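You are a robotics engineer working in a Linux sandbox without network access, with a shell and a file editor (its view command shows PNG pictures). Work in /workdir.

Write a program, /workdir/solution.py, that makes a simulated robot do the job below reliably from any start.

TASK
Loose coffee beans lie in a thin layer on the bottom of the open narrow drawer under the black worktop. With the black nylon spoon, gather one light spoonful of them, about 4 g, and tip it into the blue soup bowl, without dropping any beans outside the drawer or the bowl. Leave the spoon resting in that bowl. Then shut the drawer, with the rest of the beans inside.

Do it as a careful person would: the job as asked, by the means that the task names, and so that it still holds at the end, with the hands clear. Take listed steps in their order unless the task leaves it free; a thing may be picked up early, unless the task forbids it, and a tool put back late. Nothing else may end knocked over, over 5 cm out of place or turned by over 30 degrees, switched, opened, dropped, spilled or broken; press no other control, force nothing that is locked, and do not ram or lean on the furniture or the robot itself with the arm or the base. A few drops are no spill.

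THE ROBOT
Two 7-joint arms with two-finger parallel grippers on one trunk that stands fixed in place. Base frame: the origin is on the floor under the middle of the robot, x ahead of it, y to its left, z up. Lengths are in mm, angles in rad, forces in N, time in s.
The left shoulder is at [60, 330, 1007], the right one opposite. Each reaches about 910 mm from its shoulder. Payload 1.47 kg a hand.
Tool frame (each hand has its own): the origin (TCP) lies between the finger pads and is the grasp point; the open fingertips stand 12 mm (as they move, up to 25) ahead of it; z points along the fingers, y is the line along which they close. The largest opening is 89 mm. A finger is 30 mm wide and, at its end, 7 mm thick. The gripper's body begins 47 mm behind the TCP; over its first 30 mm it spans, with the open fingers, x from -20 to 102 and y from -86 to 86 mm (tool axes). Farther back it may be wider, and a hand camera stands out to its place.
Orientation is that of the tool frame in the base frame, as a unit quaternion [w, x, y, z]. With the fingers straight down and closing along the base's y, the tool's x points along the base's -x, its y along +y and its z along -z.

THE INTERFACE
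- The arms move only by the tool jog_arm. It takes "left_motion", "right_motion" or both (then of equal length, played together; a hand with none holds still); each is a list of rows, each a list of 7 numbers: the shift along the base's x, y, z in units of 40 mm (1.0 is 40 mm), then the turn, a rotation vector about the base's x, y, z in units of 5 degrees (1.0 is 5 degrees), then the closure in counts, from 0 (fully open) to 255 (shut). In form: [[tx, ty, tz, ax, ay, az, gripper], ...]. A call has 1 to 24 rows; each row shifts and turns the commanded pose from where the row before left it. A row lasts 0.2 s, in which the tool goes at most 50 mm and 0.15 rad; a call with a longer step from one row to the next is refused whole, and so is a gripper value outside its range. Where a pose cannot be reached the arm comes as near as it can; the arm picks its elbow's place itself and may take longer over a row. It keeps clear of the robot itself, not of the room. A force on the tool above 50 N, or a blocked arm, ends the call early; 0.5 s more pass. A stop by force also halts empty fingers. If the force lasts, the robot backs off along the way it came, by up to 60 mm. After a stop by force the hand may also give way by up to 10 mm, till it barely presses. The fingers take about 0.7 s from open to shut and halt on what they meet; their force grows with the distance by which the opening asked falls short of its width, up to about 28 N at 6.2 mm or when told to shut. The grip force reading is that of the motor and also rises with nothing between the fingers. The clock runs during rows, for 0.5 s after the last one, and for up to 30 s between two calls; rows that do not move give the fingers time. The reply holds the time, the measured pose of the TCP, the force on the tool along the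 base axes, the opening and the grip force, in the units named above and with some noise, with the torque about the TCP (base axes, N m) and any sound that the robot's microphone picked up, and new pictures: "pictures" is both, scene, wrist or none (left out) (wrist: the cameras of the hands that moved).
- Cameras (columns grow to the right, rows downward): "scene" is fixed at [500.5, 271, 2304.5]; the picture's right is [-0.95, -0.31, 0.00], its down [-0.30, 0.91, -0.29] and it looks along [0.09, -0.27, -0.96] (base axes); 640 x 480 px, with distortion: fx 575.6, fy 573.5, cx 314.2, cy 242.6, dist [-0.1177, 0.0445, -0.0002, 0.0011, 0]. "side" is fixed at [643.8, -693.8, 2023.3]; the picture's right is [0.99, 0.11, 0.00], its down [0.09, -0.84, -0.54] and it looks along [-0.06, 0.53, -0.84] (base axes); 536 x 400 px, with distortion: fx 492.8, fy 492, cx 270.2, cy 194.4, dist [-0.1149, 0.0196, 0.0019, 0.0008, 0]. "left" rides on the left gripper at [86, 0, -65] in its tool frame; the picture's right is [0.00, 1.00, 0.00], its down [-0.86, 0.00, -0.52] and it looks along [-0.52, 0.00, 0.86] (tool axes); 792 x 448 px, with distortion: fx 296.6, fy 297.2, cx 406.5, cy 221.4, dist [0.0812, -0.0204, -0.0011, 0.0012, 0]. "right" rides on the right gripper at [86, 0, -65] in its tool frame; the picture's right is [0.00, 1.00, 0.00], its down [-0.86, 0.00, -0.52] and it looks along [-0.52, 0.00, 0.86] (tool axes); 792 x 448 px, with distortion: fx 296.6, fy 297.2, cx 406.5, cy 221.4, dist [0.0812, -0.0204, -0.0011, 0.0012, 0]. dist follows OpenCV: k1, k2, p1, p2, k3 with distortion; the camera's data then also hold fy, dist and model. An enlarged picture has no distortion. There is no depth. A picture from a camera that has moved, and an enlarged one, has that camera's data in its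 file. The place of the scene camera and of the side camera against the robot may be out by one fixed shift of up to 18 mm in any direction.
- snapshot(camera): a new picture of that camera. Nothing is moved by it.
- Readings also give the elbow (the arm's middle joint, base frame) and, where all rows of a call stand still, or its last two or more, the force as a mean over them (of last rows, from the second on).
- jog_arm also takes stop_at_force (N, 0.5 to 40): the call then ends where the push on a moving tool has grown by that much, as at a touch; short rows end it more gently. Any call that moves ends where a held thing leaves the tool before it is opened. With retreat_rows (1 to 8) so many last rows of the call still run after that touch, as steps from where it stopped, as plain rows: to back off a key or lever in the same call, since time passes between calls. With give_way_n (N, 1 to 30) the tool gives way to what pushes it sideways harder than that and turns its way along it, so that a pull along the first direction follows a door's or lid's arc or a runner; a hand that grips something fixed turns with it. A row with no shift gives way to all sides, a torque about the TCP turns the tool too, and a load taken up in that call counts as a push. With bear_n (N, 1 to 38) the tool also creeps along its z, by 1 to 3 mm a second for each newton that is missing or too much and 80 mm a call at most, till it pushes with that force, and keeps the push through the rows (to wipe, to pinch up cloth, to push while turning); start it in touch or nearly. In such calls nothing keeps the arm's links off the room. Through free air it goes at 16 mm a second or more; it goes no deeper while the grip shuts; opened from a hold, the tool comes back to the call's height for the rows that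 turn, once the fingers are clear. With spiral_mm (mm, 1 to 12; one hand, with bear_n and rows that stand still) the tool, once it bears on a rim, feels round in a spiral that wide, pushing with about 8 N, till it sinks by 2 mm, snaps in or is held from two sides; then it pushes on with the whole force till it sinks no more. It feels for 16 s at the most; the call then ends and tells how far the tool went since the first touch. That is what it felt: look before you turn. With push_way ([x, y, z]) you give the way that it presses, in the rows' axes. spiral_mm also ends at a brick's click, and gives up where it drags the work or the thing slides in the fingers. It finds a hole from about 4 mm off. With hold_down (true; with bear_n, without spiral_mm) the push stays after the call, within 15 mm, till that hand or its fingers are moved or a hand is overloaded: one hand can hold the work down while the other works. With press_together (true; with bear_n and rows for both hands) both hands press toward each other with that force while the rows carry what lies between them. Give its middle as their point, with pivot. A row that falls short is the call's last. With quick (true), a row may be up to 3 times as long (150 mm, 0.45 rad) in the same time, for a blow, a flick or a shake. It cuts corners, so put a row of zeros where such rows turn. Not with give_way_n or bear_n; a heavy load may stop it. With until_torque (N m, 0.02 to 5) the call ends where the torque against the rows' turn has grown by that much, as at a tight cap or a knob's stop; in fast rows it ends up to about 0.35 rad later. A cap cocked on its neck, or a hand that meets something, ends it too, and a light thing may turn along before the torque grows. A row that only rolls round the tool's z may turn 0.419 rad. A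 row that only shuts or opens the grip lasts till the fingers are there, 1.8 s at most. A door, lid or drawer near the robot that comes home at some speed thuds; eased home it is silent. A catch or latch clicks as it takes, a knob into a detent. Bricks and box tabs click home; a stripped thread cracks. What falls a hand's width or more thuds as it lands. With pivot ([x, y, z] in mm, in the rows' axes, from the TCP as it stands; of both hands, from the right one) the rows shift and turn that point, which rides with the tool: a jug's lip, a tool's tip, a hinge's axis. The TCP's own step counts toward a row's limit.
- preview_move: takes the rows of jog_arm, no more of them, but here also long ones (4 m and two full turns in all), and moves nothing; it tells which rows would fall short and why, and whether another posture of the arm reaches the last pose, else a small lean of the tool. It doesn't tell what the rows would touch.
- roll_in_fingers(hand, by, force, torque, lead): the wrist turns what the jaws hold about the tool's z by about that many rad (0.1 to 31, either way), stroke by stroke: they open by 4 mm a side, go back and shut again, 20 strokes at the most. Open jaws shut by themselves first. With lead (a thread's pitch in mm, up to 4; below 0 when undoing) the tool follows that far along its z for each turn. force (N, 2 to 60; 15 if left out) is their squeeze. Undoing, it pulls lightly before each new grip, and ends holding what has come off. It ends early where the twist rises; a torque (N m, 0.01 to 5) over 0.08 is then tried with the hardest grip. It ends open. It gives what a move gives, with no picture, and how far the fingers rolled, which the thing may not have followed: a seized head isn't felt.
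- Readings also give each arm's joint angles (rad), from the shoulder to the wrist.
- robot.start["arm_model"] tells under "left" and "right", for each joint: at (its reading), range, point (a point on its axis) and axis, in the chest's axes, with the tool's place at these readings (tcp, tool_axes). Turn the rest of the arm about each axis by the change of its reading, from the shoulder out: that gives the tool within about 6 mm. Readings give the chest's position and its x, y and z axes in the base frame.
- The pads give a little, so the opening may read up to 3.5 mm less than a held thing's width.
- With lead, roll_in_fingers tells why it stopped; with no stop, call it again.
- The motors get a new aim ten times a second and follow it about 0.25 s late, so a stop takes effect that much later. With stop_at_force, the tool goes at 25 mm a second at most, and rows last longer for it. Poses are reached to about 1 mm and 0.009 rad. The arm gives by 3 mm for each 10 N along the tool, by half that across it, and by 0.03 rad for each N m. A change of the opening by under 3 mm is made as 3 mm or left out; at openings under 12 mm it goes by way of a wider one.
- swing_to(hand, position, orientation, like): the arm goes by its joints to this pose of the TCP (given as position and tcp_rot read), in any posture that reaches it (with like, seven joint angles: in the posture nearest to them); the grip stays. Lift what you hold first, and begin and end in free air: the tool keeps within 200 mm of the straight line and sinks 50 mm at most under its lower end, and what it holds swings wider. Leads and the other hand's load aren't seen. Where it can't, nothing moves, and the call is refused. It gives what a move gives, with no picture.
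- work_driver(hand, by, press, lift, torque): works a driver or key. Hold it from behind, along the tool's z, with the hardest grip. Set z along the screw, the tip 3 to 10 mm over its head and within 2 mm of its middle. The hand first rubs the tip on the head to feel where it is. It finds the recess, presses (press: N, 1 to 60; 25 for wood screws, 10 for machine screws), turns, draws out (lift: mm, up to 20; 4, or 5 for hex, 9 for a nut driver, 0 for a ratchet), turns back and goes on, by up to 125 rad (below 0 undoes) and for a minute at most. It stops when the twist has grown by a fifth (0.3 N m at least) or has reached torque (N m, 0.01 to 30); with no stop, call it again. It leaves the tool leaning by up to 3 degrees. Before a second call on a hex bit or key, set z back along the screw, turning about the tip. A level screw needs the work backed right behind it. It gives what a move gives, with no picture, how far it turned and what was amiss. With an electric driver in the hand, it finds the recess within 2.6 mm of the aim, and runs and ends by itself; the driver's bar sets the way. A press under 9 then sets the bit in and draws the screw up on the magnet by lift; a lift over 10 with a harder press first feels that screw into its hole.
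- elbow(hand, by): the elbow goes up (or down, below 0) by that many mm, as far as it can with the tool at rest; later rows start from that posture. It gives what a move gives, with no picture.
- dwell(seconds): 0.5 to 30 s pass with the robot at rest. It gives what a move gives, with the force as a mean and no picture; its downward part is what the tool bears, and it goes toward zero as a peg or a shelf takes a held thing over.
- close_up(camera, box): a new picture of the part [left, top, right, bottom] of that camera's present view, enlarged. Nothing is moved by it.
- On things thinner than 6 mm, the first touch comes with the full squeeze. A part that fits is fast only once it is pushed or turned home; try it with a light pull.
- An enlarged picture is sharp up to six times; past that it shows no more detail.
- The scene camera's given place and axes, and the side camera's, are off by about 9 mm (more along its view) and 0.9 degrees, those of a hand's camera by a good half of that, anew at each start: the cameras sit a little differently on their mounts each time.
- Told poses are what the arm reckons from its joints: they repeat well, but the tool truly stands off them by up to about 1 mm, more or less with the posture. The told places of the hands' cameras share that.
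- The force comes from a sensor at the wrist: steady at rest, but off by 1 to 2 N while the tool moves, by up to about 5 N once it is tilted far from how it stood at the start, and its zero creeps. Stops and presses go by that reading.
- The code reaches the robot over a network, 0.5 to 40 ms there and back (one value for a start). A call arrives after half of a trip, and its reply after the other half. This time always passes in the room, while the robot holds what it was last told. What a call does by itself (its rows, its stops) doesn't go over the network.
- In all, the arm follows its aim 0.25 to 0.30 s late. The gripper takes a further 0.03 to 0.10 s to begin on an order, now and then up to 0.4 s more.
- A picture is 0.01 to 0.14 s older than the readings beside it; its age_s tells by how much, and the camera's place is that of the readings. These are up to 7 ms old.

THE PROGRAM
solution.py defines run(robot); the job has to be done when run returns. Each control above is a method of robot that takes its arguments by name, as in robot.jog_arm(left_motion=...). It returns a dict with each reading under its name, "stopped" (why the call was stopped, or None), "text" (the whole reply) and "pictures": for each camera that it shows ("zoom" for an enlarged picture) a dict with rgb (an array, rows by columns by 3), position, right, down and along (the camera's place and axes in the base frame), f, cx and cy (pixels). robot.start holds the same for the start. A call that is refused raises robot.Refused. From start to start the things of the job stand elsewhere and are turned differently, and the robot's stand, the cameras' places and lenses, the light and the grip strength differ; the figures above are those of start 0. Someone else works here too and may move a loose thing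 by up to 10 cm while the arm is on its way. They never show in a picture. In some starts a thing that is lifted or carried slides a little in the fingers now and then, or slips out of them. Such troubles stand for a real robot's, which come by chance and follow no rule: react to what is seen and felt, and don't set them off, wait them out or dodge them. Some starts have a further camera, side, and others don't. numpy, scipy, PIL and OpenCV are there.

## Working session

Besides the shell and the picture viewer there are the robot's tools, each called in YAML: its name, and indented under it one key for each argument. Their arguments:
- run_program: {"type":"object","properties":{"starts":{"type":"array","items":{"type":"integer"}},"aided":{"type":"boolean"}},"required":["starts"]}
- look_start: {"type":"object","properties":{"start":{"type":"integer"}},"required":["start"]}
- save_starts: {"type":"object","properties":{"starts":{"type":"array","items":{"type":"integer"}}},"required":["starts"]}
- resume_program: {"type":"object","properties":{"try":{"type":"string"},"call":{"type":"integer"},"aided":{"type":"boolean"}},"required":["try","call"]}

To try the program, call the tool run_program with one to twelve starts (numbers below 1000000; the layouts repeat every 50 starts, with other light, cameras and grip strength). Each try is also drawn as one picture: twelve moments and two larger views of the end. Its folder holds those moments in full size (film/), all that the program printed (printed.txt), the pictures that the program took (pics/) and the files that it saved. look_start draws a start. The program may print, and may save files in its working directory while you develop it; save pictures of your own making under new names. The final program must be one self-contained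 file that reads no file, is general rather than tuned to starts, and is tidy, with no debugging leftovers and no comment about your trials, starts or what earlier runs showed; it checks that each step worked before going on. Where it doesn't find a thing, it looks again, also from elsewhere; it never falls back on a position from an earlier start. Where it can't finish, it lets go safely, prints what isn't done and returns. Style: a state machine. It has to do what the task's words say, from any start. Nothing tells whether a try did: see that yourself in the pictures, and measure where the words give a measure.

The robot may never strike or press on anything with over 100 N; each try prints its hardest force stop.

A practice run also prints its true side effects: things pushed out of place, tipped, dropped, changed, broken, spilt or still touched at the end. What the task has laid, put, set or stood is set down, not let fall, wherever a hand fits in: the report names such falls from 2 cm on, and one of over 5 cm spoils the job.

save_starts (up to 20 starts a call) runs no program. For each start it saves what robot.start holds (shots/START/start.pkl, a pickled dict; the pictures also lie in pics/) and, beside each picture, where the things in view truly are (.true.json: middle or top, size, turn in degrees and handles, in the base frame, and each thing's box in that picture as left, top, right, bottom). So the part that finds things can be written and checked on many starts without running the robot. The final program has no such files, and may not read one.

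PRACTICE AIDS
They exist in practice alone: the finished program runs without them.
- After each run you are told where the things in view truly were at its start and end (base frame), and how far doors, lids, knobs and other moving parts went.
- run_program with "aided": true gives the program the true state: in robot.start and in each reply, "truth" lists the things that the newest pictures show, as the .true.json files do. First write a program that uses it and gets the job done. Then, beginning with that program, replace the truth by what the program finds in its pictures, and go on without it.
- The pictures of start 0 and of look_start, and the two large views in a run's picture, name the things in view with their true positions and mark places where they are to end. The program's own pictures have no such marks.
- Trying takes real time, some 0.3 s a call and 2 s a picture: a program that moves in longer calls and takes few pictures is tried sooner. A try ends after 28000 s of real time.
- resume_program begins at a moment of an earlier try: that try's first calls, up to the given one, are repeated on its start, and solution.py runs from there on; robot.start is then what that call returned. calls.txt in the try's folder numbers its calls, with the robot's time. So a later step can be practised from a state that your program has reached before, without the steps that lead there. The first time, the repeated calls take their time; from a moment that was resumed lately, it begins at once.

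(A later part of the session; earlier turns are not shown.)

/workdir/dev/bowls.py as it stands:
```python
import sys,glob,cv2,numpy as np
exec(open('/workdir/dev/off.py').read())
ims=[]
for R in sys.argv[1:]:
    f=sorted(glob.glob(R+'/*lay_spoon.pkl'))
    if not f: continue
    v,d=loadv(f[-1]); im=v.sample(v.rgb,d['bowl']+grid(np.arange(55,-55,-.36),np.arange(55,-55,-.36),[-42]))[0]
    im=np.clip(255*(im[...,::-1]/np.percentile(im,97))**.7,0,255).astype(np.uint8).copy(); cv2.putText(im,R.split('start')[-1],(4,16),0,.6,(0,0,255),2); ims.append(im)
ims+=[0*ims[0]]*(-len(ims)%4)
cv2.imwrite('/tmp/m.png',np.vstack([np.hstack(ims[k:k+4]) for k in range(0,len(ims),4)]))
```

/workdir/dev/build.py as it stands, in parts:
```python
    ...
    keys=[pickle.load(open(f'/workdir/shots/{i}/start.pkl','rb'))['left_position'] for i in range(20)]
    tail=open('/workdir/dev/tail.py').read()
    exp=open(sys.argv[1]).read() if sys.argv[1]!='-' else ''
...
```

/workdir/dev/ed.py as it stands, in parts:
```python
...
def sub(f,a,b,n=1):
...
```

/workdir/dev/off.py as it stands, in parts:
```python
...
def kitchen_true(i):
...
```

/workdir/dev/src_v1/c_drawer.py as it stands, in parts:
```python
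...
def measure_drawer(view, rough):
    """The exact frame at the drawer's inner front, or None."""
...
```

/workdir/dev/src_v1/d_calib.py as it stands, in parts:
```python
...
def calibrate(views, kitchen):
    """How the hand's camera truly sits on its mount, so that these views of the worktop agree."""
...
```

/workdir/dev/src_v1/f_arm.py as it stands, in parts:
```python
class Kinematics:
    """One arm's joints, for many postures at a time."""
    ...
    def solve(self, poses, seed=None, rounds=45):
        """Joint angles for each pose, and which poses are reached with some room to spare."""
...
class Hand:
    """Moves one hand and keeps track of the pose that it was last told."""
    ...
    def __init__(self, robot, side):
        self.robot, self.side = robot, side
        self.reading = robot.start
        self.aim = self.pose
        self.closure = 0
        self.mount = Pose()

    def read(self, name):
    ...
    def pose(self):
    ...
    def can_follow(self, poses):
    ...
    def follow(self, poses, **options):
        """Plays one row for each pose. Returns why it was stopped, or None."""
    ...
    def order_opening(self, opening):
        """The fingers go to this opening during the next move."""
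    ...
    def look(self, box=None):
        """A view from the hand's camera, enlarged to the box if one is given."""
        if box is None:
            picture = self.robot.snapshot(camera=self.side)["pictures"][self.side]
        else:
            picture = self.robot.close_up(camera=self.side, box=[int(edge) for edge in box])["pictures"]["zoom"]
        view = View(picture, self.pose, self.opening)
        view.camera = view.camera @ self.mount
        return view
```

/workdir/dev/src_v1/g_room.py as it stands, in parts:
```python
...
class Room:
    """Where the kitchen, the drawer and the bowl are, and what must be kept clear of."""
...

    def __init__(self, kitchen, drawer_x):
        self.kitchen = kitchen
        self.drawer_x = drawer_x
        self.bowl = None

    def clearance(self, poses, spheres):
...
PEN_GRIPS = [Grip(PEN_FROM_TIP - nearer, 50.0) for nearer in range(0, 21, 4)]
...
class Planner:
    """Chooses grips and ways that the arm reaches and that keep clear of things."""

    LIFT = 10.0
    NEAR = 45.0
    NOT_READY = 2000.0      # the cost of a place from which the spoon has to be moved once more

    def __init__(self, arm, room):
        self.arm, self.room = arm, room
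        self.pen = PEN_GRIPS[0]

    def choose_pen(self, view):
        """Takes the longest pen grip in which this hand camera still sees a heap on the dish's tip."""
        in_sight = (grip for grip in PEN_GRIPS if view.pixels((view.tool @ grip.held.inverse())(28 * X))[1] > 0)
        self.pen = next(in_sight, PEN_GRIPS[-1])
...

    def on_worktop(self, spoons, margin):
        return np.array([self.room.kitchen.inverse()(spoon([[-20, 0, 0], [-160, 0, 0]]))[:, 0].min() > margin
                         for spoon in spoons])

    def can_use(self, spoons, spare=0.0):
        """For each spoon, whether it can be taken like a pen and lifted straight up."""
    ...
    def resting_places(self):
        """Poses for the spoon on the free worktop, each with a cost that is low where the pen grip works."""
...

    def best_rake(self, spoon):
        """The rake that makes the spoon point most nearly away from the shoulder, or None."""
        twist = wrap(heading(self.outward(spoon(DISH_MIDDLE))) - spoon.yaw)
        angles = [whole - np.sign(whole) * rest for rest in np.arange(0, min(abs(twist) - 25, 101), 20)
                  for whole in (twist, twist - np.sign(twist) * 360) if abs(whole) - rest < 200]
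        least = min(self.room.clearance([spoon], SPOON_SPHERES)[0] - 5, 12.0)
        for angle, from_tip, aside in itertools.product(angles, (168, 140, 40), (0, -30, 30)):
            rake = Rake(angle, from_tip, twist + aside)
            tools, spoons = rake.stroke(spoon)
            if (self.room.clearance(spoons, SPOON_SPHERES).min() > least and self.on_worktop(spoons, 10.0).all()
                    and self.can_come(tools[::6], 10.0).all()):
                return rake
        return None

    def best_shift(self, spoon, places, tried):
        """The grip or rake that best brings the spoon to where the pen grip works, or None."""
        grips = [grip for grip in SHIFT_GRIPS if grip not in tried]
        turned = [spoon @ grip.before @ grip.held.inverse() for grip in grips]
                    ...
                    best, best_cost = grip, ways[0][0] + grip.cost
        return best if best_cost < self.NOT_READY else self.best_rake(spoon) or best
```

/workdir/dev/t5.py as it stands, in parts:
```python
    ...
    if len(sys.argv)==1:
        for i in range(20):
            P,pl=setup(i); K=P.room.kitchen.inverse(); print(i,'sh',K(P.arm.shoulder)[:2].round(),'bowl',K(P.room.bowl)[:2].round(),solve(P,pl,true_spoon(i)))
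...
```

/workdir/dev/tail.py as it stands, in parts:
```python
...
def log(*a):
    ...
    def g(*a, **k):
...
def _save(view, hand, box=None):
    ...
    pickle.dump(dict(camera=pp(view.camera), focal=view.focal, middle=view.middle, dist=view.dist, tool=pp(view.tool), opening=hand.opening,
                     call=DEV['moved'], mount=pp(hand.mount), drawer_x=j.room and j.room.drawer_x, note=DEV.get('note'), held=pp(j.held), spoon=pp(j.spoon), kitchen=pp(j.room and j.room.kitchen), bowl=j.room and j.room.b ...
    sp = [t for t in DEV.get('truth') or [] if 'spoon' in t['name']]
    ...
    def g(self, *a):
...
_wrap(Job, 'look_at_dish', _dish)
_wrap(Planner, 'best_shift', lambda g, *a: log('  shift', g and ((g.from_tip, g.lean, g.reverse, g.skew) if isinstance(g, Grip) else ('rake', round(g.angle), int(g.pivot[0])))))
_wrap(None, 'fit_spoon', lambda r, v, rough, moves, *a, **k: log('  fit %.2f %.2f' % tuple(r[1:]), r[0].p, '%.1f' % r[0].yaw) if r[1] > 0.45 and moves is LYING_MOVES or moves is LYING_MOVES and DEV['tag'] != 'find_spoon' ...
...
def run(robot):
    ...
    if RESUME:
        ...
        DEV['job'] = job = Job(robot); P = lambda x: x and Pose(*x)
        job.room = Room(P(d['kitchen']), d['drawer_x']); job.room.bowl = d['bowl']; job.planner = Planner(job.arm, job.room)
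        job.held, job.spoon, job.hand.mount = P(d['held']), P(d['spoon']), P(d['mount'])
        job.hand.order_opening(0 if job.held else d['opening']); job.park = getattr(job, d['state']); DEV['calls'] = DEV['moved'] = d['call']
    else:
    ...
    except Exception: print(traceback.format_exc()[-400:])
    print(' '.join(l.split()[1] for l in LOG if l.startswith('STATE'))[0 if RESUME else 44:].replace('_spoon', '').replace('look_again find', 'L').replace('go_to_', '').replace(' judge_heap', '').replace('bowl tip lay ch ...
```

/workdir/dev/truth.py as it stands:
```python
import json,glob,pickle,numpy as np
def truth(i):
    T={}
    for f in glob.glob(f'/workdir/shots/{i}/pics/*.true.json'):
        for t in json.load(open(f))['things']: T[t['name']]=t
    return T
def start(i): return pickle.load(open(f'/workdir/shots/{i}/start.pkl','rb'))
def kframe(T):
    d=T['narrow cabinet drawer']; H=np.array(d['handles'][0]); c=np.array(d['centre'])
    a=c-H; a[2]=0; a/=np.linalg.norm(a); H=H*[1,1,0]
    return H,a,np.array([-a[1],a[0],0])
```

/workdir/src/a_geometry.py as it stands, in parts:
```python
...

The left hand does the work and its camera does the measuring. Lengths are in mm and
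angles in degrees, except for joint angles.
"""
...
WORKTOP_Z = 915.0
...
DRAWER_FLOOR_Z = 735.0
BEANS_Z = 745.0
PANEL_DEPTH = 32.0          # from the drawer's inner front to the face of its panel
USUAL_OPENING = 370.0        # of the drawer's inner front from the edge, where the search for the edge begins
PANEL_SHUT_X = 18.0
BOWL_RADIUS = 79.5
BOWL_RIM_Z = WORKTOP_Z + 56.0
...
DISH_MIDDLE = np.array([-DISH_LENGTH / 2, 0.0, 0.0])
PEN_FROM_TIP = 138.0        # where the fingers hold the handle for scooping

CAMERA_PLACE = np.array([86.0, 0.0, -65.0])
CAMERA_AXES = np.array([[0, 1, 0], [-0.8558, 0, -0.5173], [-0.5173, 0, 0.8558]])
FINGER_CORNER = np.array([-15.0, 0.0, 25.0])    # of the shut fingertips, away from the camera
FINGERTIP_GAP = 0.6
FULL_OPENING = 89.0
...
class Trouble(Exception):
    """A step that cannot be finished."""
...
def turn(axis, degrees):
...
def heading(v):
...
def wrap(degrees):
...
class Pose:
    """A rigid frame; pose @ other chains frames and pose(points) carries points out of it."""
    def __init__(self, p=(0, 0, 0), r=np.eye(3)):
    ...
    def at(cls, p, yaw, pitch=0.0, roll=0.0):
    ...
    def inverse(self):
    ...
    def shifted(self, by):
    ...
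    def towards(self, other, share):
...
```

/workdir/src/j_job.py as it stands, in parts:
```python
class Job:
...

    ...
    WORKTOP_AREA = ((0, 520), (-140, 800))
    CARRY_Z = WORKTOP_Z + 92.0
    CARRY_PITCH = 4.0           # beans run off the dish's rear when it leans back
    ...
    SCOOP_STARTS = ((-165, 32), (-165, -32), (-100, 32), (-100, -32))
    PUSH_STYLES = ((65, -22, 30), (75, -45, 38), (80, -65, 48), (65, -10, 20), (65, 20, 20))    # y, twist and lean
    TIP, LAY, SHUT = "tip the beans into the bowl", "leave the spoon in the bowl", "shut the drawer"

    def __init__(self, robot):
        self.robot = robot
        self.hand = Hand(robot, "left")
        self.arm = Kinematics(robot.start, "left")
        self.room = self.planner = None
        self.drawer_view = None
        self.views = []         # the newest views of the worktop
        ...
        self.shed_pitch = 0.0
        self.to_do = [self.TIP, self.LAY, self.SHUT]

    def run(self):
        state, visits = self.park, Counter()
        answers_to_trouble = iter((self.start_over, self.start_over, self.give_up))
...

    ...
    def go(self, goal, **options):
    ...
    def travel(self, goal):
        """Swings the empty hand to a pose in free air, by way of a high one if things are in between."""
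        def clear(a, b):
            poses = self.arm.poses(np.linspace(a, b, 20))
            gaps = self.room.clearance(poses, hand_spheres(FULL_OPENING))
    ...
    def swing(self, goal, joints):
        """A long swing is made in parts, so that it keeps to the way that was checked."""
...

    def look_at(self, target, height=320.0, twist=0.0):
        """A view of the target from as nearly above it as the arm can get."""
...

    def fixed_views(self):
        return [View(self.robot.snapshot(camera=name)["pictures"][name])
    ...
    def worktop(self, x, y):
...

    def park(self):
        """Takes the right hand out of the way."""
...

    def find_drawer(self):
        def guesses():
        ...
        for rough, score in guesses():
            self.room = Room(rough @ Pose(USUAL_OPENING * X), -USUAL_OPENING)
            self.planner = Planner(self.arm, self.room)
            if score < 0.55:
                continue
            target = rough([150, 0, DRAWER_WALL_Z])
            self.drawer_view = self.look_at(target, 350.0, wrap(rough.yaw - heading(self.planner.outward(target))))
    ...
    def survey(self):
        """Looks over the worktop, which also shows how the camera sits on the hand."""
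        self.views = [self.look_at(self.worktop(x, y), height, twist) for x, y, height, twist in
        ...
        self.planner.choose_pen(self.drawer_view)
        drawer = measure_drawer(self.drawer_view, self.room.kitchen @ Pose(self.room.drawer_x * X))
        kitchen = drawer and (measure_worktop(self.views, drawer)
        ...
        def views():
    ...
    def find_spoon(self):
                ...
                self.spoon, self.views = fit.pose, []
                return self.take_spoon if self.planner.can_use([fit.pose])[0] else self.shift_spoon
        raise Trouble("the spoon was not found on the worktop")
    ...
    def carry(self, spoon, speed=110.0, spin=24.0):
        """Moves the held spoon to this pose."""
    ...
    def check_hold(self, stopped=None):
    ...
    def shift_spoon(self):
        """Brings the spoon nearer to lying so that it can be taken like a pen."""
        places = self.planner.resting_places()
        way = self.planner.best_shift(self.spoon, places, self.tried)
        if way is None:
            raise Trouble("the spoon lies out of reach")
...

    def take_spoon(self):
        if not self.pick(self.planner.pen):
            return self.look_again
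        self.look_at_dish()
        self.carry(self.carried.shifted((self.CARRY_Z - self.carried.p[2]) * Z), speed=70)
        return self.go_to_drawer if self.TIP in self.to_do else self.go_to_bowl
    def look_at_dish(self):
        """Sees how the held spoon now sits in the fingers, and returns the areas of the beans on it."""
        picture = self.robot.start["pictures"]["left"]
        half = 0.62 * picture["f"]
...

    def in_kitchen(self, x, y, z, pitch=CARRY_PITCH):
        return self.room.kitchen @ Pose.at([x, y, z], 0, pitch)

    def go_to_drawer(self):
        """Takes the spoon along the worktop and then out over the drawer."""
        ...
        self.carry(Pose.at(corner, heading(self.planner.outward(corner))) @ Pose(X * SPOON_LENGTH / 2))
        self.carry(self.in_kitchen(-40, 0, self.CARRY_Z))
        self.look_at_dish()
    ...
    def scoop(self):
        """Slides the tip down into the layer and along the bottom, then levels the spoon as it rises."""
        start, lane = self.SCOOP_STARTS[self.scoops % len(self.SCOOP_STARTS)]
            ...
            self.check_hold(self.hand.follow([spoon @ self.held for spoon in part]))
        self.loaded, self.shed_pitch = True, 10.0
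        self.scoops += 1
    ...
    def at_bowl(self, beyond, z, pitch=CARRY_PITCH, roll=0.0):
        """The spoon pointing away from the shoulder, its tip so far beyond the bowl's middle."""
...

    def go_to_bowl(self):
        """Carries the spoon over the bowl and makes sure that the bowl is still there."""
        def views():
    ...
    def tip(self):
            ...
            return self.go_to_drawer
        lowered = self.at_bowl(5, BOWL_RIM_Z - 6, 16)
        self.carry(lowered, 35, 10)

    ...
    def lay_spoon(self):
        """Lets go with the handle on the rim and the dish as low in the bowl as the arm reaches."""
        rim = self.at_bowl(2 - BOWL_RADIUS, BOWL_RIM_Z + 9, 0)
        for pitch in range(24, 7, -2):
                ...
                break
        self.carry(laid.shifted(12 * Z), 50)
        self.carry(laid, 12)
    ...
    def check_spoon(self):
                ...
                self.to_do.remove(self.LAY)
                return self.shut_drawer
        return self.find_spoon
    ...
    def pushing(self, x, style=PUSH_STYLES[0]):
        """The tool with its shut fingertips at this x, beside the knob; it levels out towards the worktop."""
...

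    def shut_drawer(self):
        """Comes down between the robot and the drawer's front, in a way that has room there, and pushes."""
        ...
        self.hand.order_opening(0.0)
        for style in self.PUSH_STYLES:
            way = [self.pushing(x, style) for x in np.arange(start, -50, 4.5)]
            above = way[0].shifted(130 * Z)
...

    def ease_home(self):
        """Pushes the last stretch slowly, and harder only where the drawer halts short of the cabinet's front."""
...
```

```bash
cd /workdir; python3 dev/st.py runs/027*; python3 dev/bowls.py runs/027*
```

```text
20
21 (125,15,180,0) pen138 o12.8 3.1g 2.6g 7.5g 6.5g 1.1g 4.9g [1538/555] [767/0]
22 pen138 o12.7 3.8g [1222/318] [805/0]
23 pen138 o12.7 4.8g 4.6g [1244/157] [753/0]
24 (150,55,0,-14) pen138 o12.8 5.3g 4.8g 3.9g [1128/154] [780/0]
25 pen138 o12.7 3.8g [1001/111] [854/0]
26 (125,45,180,14) pen138 o12.8 3.5g [981/148] [583/0]
27 ('rake',-97,-37) (125,45,180,14) pen138 o12.7 4.3g [1252/265] [585/0]
28 (125,25,180,0) pen138 o12.9 4.6g [1232/284] [504/0]
29 (150,0,0,0) pen138 o12.7 4.9g 4.5g [1292/269] [313/0]
```

View /workdir/runs/027_start20/film.png

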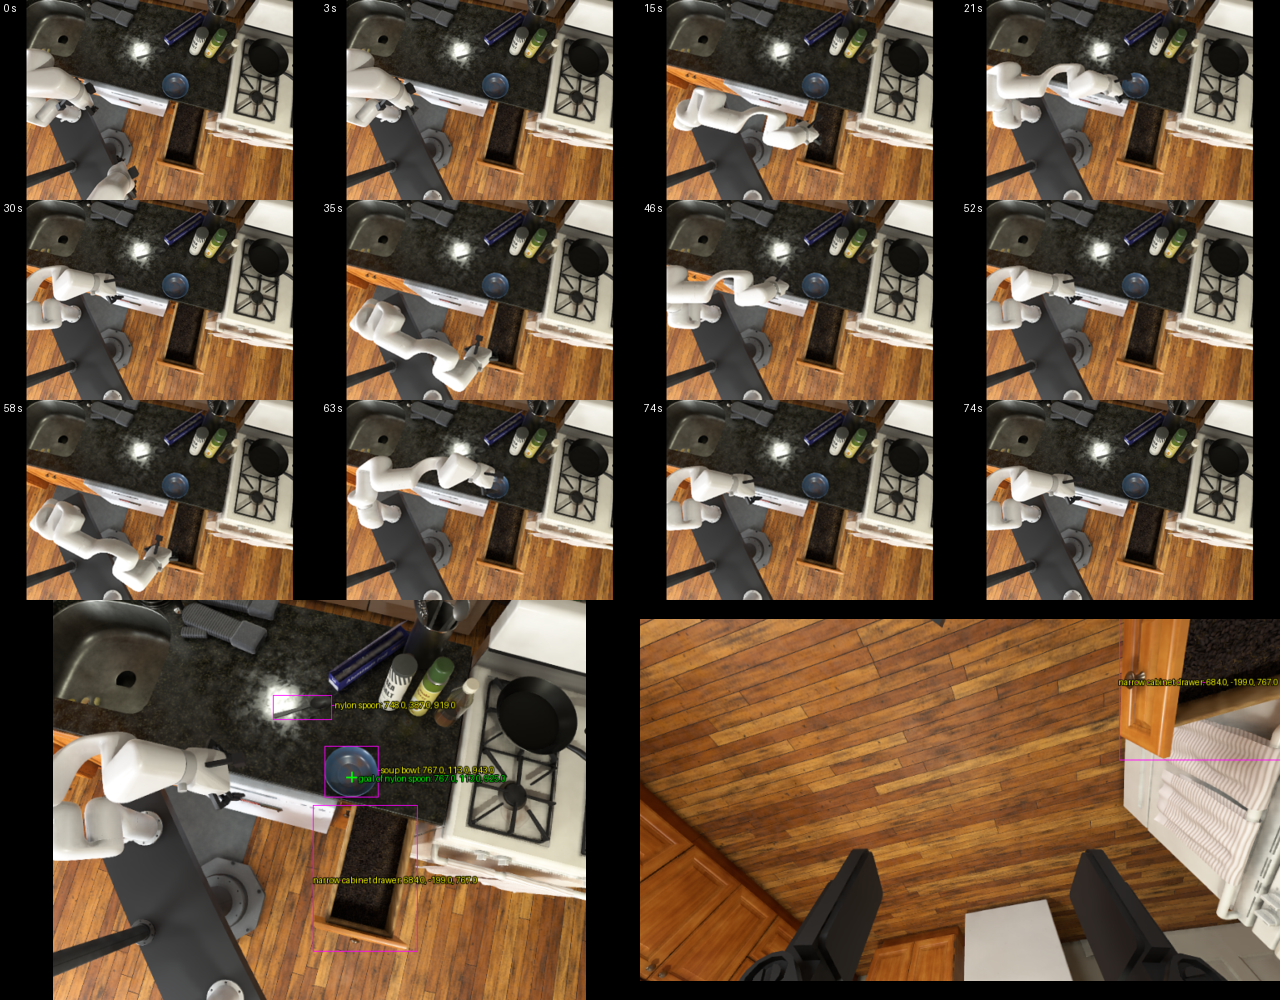

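```bash
cd /workdir && head -14 runs/027_start20/log.txt; python3 dev/mont.py /tmp/m2.png 2 -s0.7 runs/027_start20/0[1-4]*.png
```

```text
STATE park t=0 wall=0
STATE find_drawer t=0 wall=11
  pic 01_find_drawer
STATE survey t=13 wall=44
  pic 02_survey
  pic 03_survey
  pic 04_survey
  mount [-0.8  2.9  5. ] [-0.16, -0.41, -0.31]
  pic 05_survey
STATE find_drawer t=30 wall=103
  pic 06_find_drawer
STATE survey t=35 wall=124
  pic 07_survey
  pic 08_survey
```

View /tmp/m2.png

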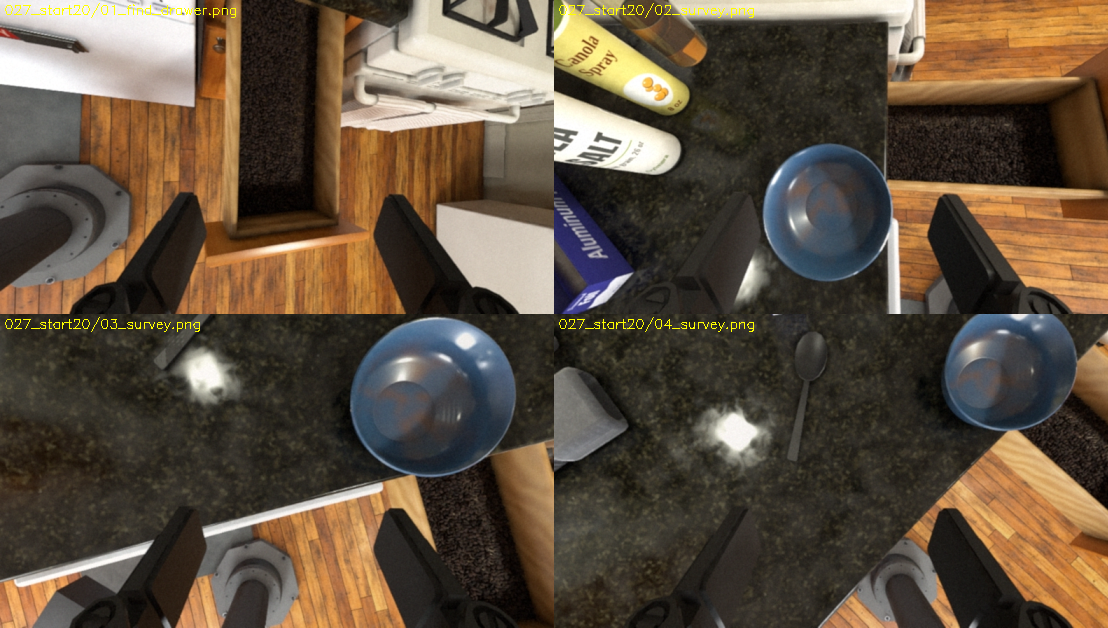

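save_starts:
  starts: [20,21,22,23,24,25,26,27,28,29]

```text
shots/20: start.pkl, pics/000_scene.true.json, pics/000_right.true.json, pics/000_left.true.json, pics/000_side.true.json
shots/21: start.pkl, pics/000_scene.true.json, pics/000_right.true.json, pics/000_left.true.json, pics/000_side.true.json
shots/22: start.pkl, pics/000_scene.true.json, pics/000_right.true.json, pics/000_left.true.json, pics/000_side.true.json
shots/23: start.pkl, pics/000_scene.true.json, pics/000_right.true.json, pics/000_left.true.json, pics/000_side.true.json
shots/24: start.pkl, pics/000_scene.true.json, pics/000_right.true.json, pics/000_left.true.json, pics/000_side.true.json
shots/25: start.pkl, pics/000_scene.true.json, pics/000_right.true.json, pics/000_left.true.json, pics/000_side.true.json
shots/26: start.pkl, pics/000_scene.true.json, pics/000_right.true.json, pics/000_left.true.json, pics/000_side.true.json
shots/27: start.pkl, pics/000_scene.true.json, pics/000_right.true.json, pics/000_left.true.json, pics/000_side.true.json
shots/28: start.pkl, pics/000_scene.true.json, pics/000_right.true.json, pics/000_left.true.json, pics/000_side.true.json
shots/29: start.pkl, pics/000_scene.true.json, pics/000_right.true.json, pics/000_left.true.json, pics/000_side.true.json
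```

```bash
cd /workdir && cat > /tmp/a.py <<'E'
exec(open('dev/off.py').read())
for i in range(30):
    t=truth(i); k=kitchen_true(i); K=k.inverse(); b=np.array(t['soup bowl']['centre']); s=np.array(t['nylon spoon']['centre']); d=np.array(t['narrow cabinet drawer']['centre']); h=k([-4,0,788])
    f=lambda p:'%d/%d'%tuple(np.linalg.norm(p[:2]-[60,y]) for y in (330,-330)); g=lambda p:'%d,%d'%tuple(K(p)[:2])
    print(i,'rob',g([0,0,0]),round(k.yaw),'bowl',g(b),f(b),'sp',g(s),f(s),'dr',f(d),'shut',f(h))
E
python3 /tmp/a.py
```

```text
0 rob -629,211 6 bowl 74,-65 853/684 sp 238,226 830/914 dr 624/418 shut 751/615
1 rob -630,159 4 bowl 99,227 697/799 sp 144,536 695/1022 dr 593/422 shut 729/612
2 rob -634,212 6 bowl 140,2 866/757 sp 233,352 797/964 dr 631/417 shut 759/614
3 rob -625,145 2 bowl 165,148 786/816 sp 231,496 783/1059 dr 585/416 shut 723/604
4 rob -729,140 -7 bowl 71,186 831/793 sp 135,408 846/966 dr 690/461 shut 849/652
5 rob -631,214 44 bowl 86,-66 655/901 sp 112,299 486/997 dr 440/612 shut 545/813
6 rob -624,130 5 bowl 119,-57 832/726 sp 173,307 726/920 dr 561/435 shut 700/622
7 rob -591,176 0 bowl 189,0 882/735 sp 201,498 735/980 dr 603/358 shut 732/548
8 rob -650,-1 -6 bowl 182,35 862/819 sp 42,307 670/868 dr 535/474 shut 706/638
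9 rob -628,160 -6 bowl 81,111 784/672 sp 77,349 696/796 dr 634/364 shut 777/553
10 rob -608,191 -4 bowl 59,-41 849/590 sp 128,498 702/908 dr 640/344 shut 774/537
11 rob -622,139 2 bowl 87,-61 830/671 sp 69,251 658/779 dr 581/411 shut 721/598
12 rob -580,194 1 bowl 201,120 820/774 sp 291,428 809/995 dr 606/349 shut 729/541
13 rob -626,205 39 bowl 65,-77 663/855 sp 293,468 666/1218 dr 453/589 shut 559/790
14 rob -607,125 -4 bowl 186,126 828/780 sp 191,449 763/965 dr 587/374 shut 730/556
15 rob -590,288 5 bowl 121,71 823/692 sp 329,404 854/997 dr 678/356 shut 787/558
16 rob -602,197 7 bowl 168,97 793/784 sp 257,469 763/1034 dr 598/398 shut 721/592
17 rob -620,142 -1 bowl 126,-7 843/703 sp 183,259 780/862 dr 594/394 shut 735/581
18 rob -628,207 41 bowl 126,196 540/967 sp 164,528 542/1140 dr 446/599 shut 552/800
19 rob -593,193 1 bowl 112,51 797/675 sp 102,193 713/719 dr 614/356 shut 741/549
20 rob -527,636 47 bowl 78,151 739/834 sp 265,352 690/993 dr 818/637 shut 851/811
21 rob -597,269 4 bowl 204,137 851/792 sp 156,457 683/887 dr 668/361 shut 782/561
22 rob -611,133 7 bowl 143,81 754/787 sp 202,464 715/1036 dr 547/434 shut 681/620
23 rob -634,203 6 bowl 116,2 838/740 sp 111,225 715/805 dr 621/425 shut 749/621
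24 rob -628,36 -5 bowl 134,-93 865/703 sp 259,285 860/985 dr 537/441 shut 698/609
25 rob -641,202 -4 bowl 142,130 851/744 sp 132,504 739/931 dr 668/371 shut 806/566
26 rob -600,214 3 bowl 90,142 732/698 sp 225,350 773/912 dr 626/369 shut 750/565
27 rob -618,145 -4 bowl 112,76 800/698 sp 240,271 846/899 dr 607/376 shut 749/563
28 rob -609,204 -3 bowl 133,155 795/723 sp 126,469 695/887 dr 645/349 shut 776/544
29 rob -608,180 39 bowl 121,22 608/901 sp 254,140 661/1054 dr 426/573 shut 532/773
```

```bash
cd /workdir && cat > /tmp/a.py <<'E'
exec(open('dev/off.py').read())
arm=Kinematics(start(0),'left'); held=PEN_GRIPS[0].held
def path(K,s,l,h):
    F=K@Pose.at([s+50,l,735],h)
    return [F@Pose.at([x-50,0,z],0,p)@held for x,z,p in ((-10,30,28),(0,15,28),(30,-2,28),(70,-2,28),(86,3,14),(90,70,4))]
for y in range(850,-250,-50):
    row=[]
    for x in range(-800,-200,50):
        K=Pose(arm.shoulder*[1,1,0])@Pose.at([0,0,0],20)@Pose([-x,-y,0])
        c=''
        for s,l,h in ((-165,32,0),(-165,-32,0),(-100,32,0),(-100,-32,0),(-150,-10,-25)):
            c+='#' if arm.solve(path(K,s,l,h))[1].all() else '.'
        row.append(c)
    print('%4d'%y,*row)
print(list(range(-800,-200,50)))
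arm.STRETCHED_ELBOW=0.3
for nm,b,z,p in (('carry',0,1007,4),('low',5,965,16),('lowflat',-15,980,6),('lay24',44,926,24),('lay8',65,960,8),('lay12s',35,957,12),('lay8s',30,965,8)):
    ds=np.arange(800,1050,5); print(nm,ds[arm.solve([Pose.at([60+d+b,330,z],0,p)@held for d in ds])[1]].max(),end='; ')
E
python3 /tmp/a.py
```

```text
 850 ..... ..... ..... ..... ..... ..... ..... ..... ..... ..... ..... .....
 800 ..... ..... ..... ..... ..... ..... ..... ..... ..... ..... ..... .....
 750 ..... ..... ..... ..... ..... ..... ....# ....# ....# ....# ....# ....#
 700 ..... ..... ..... ..... ....# #...# #.#.# #.#.# #.#.# #.#.# #.#.# #.#.#
 650 ..... ..... ..... #...# #.#.# #.#.# ###.# ##### ##### ##### ##### #####
 600 ..... ....# #...# #.#.# ###.# ##### ##### ##### ##### ##### ##### #####
 550 #...# #...# ###.# ##### ##### ##### ##### ##### ##### ##### ##### #####
 500 #...# ###.# ##### ##### ##### ##### ##### ##### ##### ##### ##### #####
 450 ###.# ##### ##### ##### ##### ##### ##### ##### ##### ##### ##### #####
 400 ##### ##### ##### ##### ##### ##### ##### ##### ##### ##### ##### #####
 350 ##### ##### ##### ##### ##### ##### ##### ##### ####. ####. ####. #####
 300 ##### ##### ##### ##### ##### ##### ####. ####. ####. ####. ####. ####.
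 250 ##### ##### ##### ##### ##### ####. .###. .#.#. .#.#. .#.#. .#.#. .#.#.
 200 ##### ##### ##### ##### ##### .###. .#.#. ...#. ..... ..... ..... .....
 150 ##### ##### ##### ##### .###. ...#. ..... ..... ..... ..... ..... .....
 100 ##### ##### ##### ##### ..##. ...#. ..... ..... ..... ..... ..... .....
  50 ##### ##### ##### ##### ..### ..... ..... ..... ..... ..... ..... .....
   0 ##### ##### ##### ##### ..### ..... ..... ..... ..... ..... ..... .....
 -50 ##### ##### ##### ##### ..### ....# ..... ..... ..... ..... ..... .....
-100 ##### ##### ##### ##### ..### ..#.# ....# ..... ..... ..... ..... .....
-150 ##### ##### ##### ##### #.### ..#.# ....# ....# ..... ..... ..... .....
-200 ##### ##### ##### ##### ##### #.### #.#.# ..#.# ....# ....# ....# ....#
[-800, -750, -700, -650, -600, -550, -500, -450, -400, -350, -300, -250]
carry 1005; low 955; lowflat 1020; lay24 880; lay8 935; lay12s 945; lay8s 970; 
```

```bash
cd /workdir && cp -r src dev/src_v2 && cat > /tmp/e.py <<'E'
exec(open('dev/ed.py').read())
J='src/j_job.py'; G='src/g_room.py'; F='src/f_arm.py'; A='src/a_geometry.py'
def cut(f,a,b,new):
    s=open(f).read(); i=s.index(a); j=s.index(b,i) if b else len(s); open(f,'w').write(s[:i]+new+s[j:])
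sub(A,'''The left hand does the work and its camera does the measuring. Lengths are in mm and
angles in degrees, except for joint angles.''','''One hand works at a time, and its camera does the measuring. The hand that reaches into
the drawer holds the spoon; the other helps only with what that one cannot reach.
Lengths are in mm and angles in degrees, except for joint angles.''')
sub(A,'''BEANS_Z = 745.0
''','''BEANS_Z = 745.0
''')
sub(A,'''PEN_FROM_TIP = 138.0        # where the fingers hold the handle for scooping
''','''PEN_FROM_TIP = 138.0        # where the fingers hold the handle for scooping
CARRY_Z = WORKTOP_Z + 92.0
CARRY_PITCH = 4.0           # beans run off the dish's rear when it leans back
SCOOP_PITCH = 28.0
SCOOP_SPOTS = ((-165, 32), (-165, -32), (-100, 32), (-100, -32))
''')
sub(A,'USUAL_OPENING = 370.0        #','USUAL_OPENING = 370.0       #')
# ---- room and planner
sub(G,'''    def __init__(self, kitchen, drawer_x):
        self.kitchen = kitchen
        self.drawer_x = drawer_x
        self.bowl = None
''','''    def __init__(self):
        self.kitchen = None
        self.drawer_x = -USUAL_OPENING
        self.bowl = None

    def at(self, x, y, z, pitch=CARRY_PITCH):
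        """The spoon with its tip at this place in the kitchen's frame, pointing into the cabinet."""
        return self.kitchen @ Pose.at([x, y, z], 0, pitch)

    def scooping(self, spot, stroke):
        """The spoon's poses as its tip slides down into the layer and along the bottom, and as it rises level."""
        (start, lane), pitch = spot, SCOOP_PITCH
        end = start + 30 + stroke
        keys = np.array([[start - 10, 30, pitch], [start, 15, pitch], [start + 30, -2, pitch], [end, -2, pitch],
                         [end + 16, 3, 14], [end + 20, 30, 8], [min(end + 20, -35), 70, CARRY_PITCH]])
        rows = np.cumsum([0, 3, 6, stroke / 6, 8, 7, 6])
        steps = np.linspace(0, rows[-1], int(rows[-1]) + 1)
        path = np.transpose([np.interp(steps, rows, column) for column in keys.T])
        spoons = [self.at(x, lane, DRAWER_FLOOR_Z + z, tilt) for x, z, tilt in path]
        return spoons[:int(rows[3]) + 1], spoons[int(rows[3]) + 1:]
''')
sub(G,'''    NOT_READY = 2000.0      # the cost of a place from which the spoon has to be moved once more
''','''    RAKING = 1500.0         # the cost of a rake
    NOT_READY = 2000.0      # the cost of a place from which the spoon has to be moved once more
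''')
sub(G,'''    def on_worktop(self, spoons, margin):''','''    def scoop_spots(self):
        """The places in the drawer where this arm can scoop."""
        ways = (itertools.chain(*self.room.scooping(spot, 30.0)) for spot in SCOOP_SPOTS)
        return [spot for spot, way in zip(SCOOP_SPOTS, ways)
                if self.arm.solve([spoon @ self.pen.held for spoon in way])[1].all()]

    def on_worktop(self, spoons, margin):''')
sub(G,'''    def best_rake(self, spoon):
        """The rake that makes the spoon point most nearly away from the shoulder, or None."""
        twist = wrap(heading(self.outward(spoon(DISH_MIDDLE))) - spoon.yaw)
        angles = [whole - np.sign(whole) * rest for rest in np.arange(0, min(abs(twist) - 25, 101), 20)
                  for whole in (twist, twist - np.sign(twist) * 360) if abs(whole) - rest < 200]''','''    def best_rake(self, spoon):
        """The rake that makes the spoon point most nearly away from the shoulder, or None."""
        twist = wrap(heading(self.outward(spoon(DISH_MIDDLE))) - spoon.yaw)
        angles = [whole - np.sign(whole) * rest for rest in np.arange(0, min(abs(twist) - 25, 101), 20)
                  for whole in (twist, twist - np.sign(twist) * 360) if abs(whole) - rest < 200]''')
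sub(G,'''        """The grip or rake that best brings the spoon to where the pen grip works, or None."""''','''        """The grip or rake that best brings the spoon to a good one of the places, or None, and its cost."""''')
sub(G,'''        return best if best_cost < self.NOT_READY else self.best_rake(spoon) or best''','''        rake = self.best_rake(spoon) if best_cost > self.RAKING else None
        return (rake, self.RAKING) if rake else (best, best_cost)''')
# ---- job
cut(J,'    CARRY_Z = WORKTOP_Z','    PUSH_STYLES','')
cut(J,'        self.hand = Hand(robot, "left")','        self.drawer_view = None','''        self.room = Room()
        self.hand, self.other_hand = (Hand(robot, side) for side in ("right", "left"))
        self.planner, self.other_planner = (Planner(hand.arm, self.room) for hand in (self.hand, self.other_hand))
        self.scooper = None     # the planner of the hand that is to scoop
''')
sub(F,'''        self.aim = self.pose
        self.closure = 0
        self.mount = Pose()
''','''        self.arm = Kinematics(robot.start, side)
        self.aim = self.pose
        self.closure = 0
        self.mount = None       # how the camera truly sits against its told pose, once that is measured
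        outward = 1 if side == "left" else -1
        self.parking = Pose(self.arm.shoulder + [220, outward * 210, 260], turn(Z, outward * 60) @ self.aim.r)
        self.parking_joints = self.arm.solve([self.parking], self.read("joint angles"))[0][0]
''')
sub(F,'view.camera @ self.mount','view.camera @ (self.mount or Pose())')
sub(J,'state, visits = self.park,','state, visits = self.begin,')
sub(J,'''    def look_at(self, target''','''    def change_hands(self):
        """Takes the working hand out of the way and goes on with the other."""
        self.swing(self.hand.parking, self.hand.parking_joints)
        self.hand, self.other_hand = self.other_hand, self.hand
        self.planner, self.other_planner = self.other_planner, self.planner

    def look_at(self, target''')
sub(J,'''    def fixed_views(self):''','''    def look_around(self):
        """Takes views of the worktop, which also show how the camera sits on the hand. Returns that correction."""
        self.views = [self.look_at(self.worktop(x, y), height, twist) for x, y, height, twist in
                      ((130, 80, 320, -20), (110, 320, 280, 45), (210, 400, 340, 0))]
        correction = calibrate(self.views, self.room.kitchen)
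        self.hand.mount = (self.hand.mount or Pose()) @ correction
        for view in self.views:
            view.camera = view.camera @ correction
        self.planner.choose_pen(self.views[0])
        return correction

    def fixed_views(self):''')
cut(J,'    def park(self)','    def find_drawer','''    def begin(self):
        self.change_hands()
        return self.find_drawer

''')
sub(J,'''            self.room = Room(rough @ Pose(USUAL_OPENING * X), -USUAL_OPENING)
            self.planner = Planner(self.arm, self.room)
            if score < 0.55:
                continue
''','''            self.room.kitchen = rough @ Pose(USUAL_OPENING * X)
            if score < 0.55:
                continue
            if len(self.planner.scoop_spots()) < min(len(self.other_planner.scoop_spots()), 2):
                self.change_hands()
            self.scooper = self.planner
''')
cut(J,'        """Looks over the worktop, which','        drawer = measure_drawer(self.drawer_view, self.room.k','''        """Measures the drawer and the worktop's edge, now with the camera's true pose."""
        self.drawer_view.camera = self.drawer_view.camera @ self.look_around()
''')
sub(J,'''                return self.take_spoon if self.planner.can_use([fit.pose])[0] else self.shift_spoon''','''                return self.take_spoon if self.scooper.can_use([fit.pose])[0] else self.shift_spoon''')
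sub(J,'''        places = self.planner.resting_places()
        way = self.planner.best_shift(self.spoon, places, self.tried)
        if way is None:''','''        places = self.scooper.resting_places()
        way, cost = self.planner.best_shift(self.spoon, places, self.tried)
        if cost > Planner.RAKING and self.other_planner.best_shift(self.spoon, places, self.tried)[1] < cost - 400:
            self.change_hands()
            if self.hand.mount is None:
                self.look_around()
            return self.look_again
        if way is None:''')
sub(J,'''    def take_spoon(self):
''','''    def take_spoon(self):
        if self.planner is not self.scooper:
            self.change_hands()
''')
sub(J,'self.robot.start["pictures"]["left"]','self.robot.start["pictures"][self.hand.side]')
cut(J,'    def in_kitchen','    def go_to_drawer','')
cut(J,'        """Slides the tip down','        self.loaded, self.shed_pitch = True','''        spots = self.planner.scoop_spots() or SCOOP_SPOTS[:1]
        down, up = self.room.scooping(spots[self.scoops % len(spots)], self.stroke)
        self.carry(down[0])
        for part in (down[1:], up):
            self.check_hold(self.hand.follow([spoon @ self.held for spoon in part]))
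''')
sub(J,'self.in_kitchen(','self.room.at(',0); sub(J,'self.CARRY_Z','CARRY_Z',0); sub(J,'self.arm.','self.hand.arm.',0)
sub(J,'''        lowered = self.at_bowl(5, BOWL_RIM_Z - 6, 16)
''','''        lowered = self.first_in_reach(self.at_bowl(2 * pitch - 27, BOWL_RIM_Z + 14 - 1.25 * pitch, pitch)
                                      for pitch in (16, 12, 8))
''')
sub(J,'''    def go_to_bowl(self):''','''    def first_in_reach(self, spoons):
        """The first of these poses of the held spoon that the arm can come down to."""
        for spoon in spoons:
            if self.hand.can_follow([spoon.shifted(12 * Z) @ self.held, spoon @ self.held]):
                return spoon
        raise Trouble("the bowl is out of reach")

    def go_to_bowl(self):''')
cut(J,'        rim = self.at_bowl(2 - BOWL_RADIUS','        self.carry(laid.shifted(12 * Z), 50)','''        def leaning(pitch, inside):
            spoon = self.at_bowl(2 - BOWL_RADIUS, BOWL_RIM_Z + 9, pitch) @ Pose(inside * X)
            return spoon.shifted(max(BOWL_RIM_Z + 3 - (spoon @ self.held)(FINGER_CORNER)[2], 0) * Z)

        laid = self.first_in_reach(itertools.starmap(leaning, self.LAY_STYLES))
''')
sub(J,'''    PUSH_STYLES = ''','''    LAY_STYLES = ((24, 133), (22, 133), (20, 131), (18, 128), (16, 124), (13, 118), (9, 112))   # pitch, length inside
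    PUSH_STYLES = ''')
cut(J,'    def shut_drawer','    def ease_home','''    def go_to_front(self):
        """Comes down between the robot and the drawer's front, with a hand and in a style that have room there."""
        start = self.room.drawer_x - PANEL_DEPTH - 25
        high = self.pushing(start + 80).shifted(280 * Z + 40 * Y)
        if self.hand.arm.solve([high])[1][0]:
            self.travel(high)
            self.hand.order_opening(0.0)
            for self.push_style in self.PUSH_STYLES:
                way = [self.pushing(x, self.push_style) for x in np.linspace(start, PANEL_SHUT_X + 14, 14)]
                above = way[0].shifted(130 * Z)
                if self.hand.can_follow([self.hand.aim.towards(above, 0.5), above, above.shifted(-65 * Z), *way]):
                    self.go(above)
                    self.go(way[0])
                    return self.push_drawer
        self.change_hands()
        return self.go_to_front

    def push_drawer(self):
        xs = np.arange(self.room.drawer_x - PANEL_DEPTH - 20, -50, 4.5)
        stopped = self.hand.follow([self.pushing(x, self.push_style) for x in xs], stop_at_force=40)
        if stopped:
            raise Trouble(stopped)
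        return self.ease_home

''')
sub(J,'''            for self.push_style in self.PUSH_STYLES:
                way = [self.pushing(x, self.push_style) for x''','''            for style in self.PUSH_STYLES:
                way = [self.pushing(x, style) for x''')
sub(J,'''                    return self.push_drawer''','''                    self.push_style = style
                    return self.push_drawer''')
sub(J,'''        self.to_do = [self.TIP''','''        self.push_style = None
        self.to_do = [self.TIP''')
sub(J,'self.shut_drawer','self.go_to_front',0)
T='dev/tail.py'
sub(T,"drawer_x=j.room and j.room.drawer_x","side=hand.side, drawer_x=j.room.drawer_x")
sub(T,"job.room = Room(P(d['kitchen']), d['drawer_x']); job.room.bowl = d['bowl']; job.planner = Planner(job.arm, job.room)","""job.room.kitchen, job.room.drawer_x, job.room.bowl = P(d['kitchen']), d['drawer_x'], d['bowl']
        if d.get('side', 'left') == 'left': job.hand, job.other_hand, job.planner, job.other_planner = job.other_hand, job.hand, job.other_planner, job.planner
        job.scooper = job.planner""")
sub(T,"job.park =","job.begin =")
sub(T,"lambda g, *a: log('  shift', g and","lambda r, pl, *a: (g := r[0], 0)[1] or log('  shift', 'LR'[int(pl.arm.shoulder[1] < 0)], g and")
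sub(T,"check shut_drawer ease_home","check front push_drawer ease_home"); sub(T,"else 44:","else 45:")
sub('dev/build.py','range(20)','range(30)')
E
python3 /tmp/e.py; python3 dev/build.py dev/x1.py; cat dev/t5.py
```

```text
1539 lines
exec(open('dev/off.py').read())
def true_spoon(i):
    sp=truth(i)['nylon spoon']; return Pose.at(sp['centre'],sp['yaw']+90)@Pose([100,0,4])
def setup(i):
    K=kitchen_true(i); T=truth(i); st=start(i); arm=Kinematics(st,'left'); room=Room(K,-370); room.bowl=np.array(T['soup bowl']['centre'])*[1,1,0]+[0,0,971]
    P=Planner(arm,room); return P,P.resting_places()
def solve(P,places,S):
    K=P.room.kitchen; t=time.time(); at=lambda S:'(%d %d %d)'%(*(K.inverse()@S)([-100,0,0])[:2],(K.inverse()@S).yaw); out=at(S)
    for n in range(5):
        if P.can_use([S])[0]: out+=' PEN'; break
        g=P.best_shift(S,places,[])
        if g is None: out+=' NONE'; break
        if isinstance(g,Rake): S=S@turned_about(g.pivot,Z,g.angle); out+=' |rake %d/%d '%(g.angle,g.pivot[0])+at(S); continue
        c,way=P.carries(S@g.before@g.held.inverse(),g,places)[0]
        S=(way[-1]@g.held.inverse()).shifted(-10*Z)
        out+=' |%d %d %d %d '%(g.from_tip,g.lean,g.reverse,g.skew)+at(S)
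    return out+' %.1fs'%(time.time()-t)
if __name__=='__main__':
    if len(sys.argv)==1:
        for i in range(20):
            P,pl=setup(i); K=P.room.kitchen.inverse(); print(i,'sh',K(P.arm.shoulder)[:2].round(),'bowl',K(P.room.bowl)[:2].round(),solve(P,pl,true_spoon(i)))
    else:
        rng=np.random.default_rng(int(sys.argv[1])); n=bad=0; steps=Counter()
        for i in range(int(sys.argv[1])%2,20,2):
            P,pl=setup(i); K=P.room.kitchen
            for j in range(20):
                m=(kitchen_true(j).inverse()@true_spoon(j))([-100,0,0]); S=K@Pose.at(m+[*rng.uniform(-15,15,2),0],rng.uniform(-180,180))@Pose([100,0,0])
                if P.room.clearance([S],SPOON_SPHERES)[0]<12 or not P.on_worktop([S],15)[0] or np.linalg.norm((K(m)-P.arm.shoulder)[:2])>860: continue
                r=solve(P,pl,S); n+=1; steps[r.count('|'),'rake' in r]+=1
                if 'PEN' not in r: bad+=1; print(i,round(np.linalg.norm((K(m)-P.arm.shoulder)[:2])),r[:120])
        print(bad,n,sorted(steps.items()))
```

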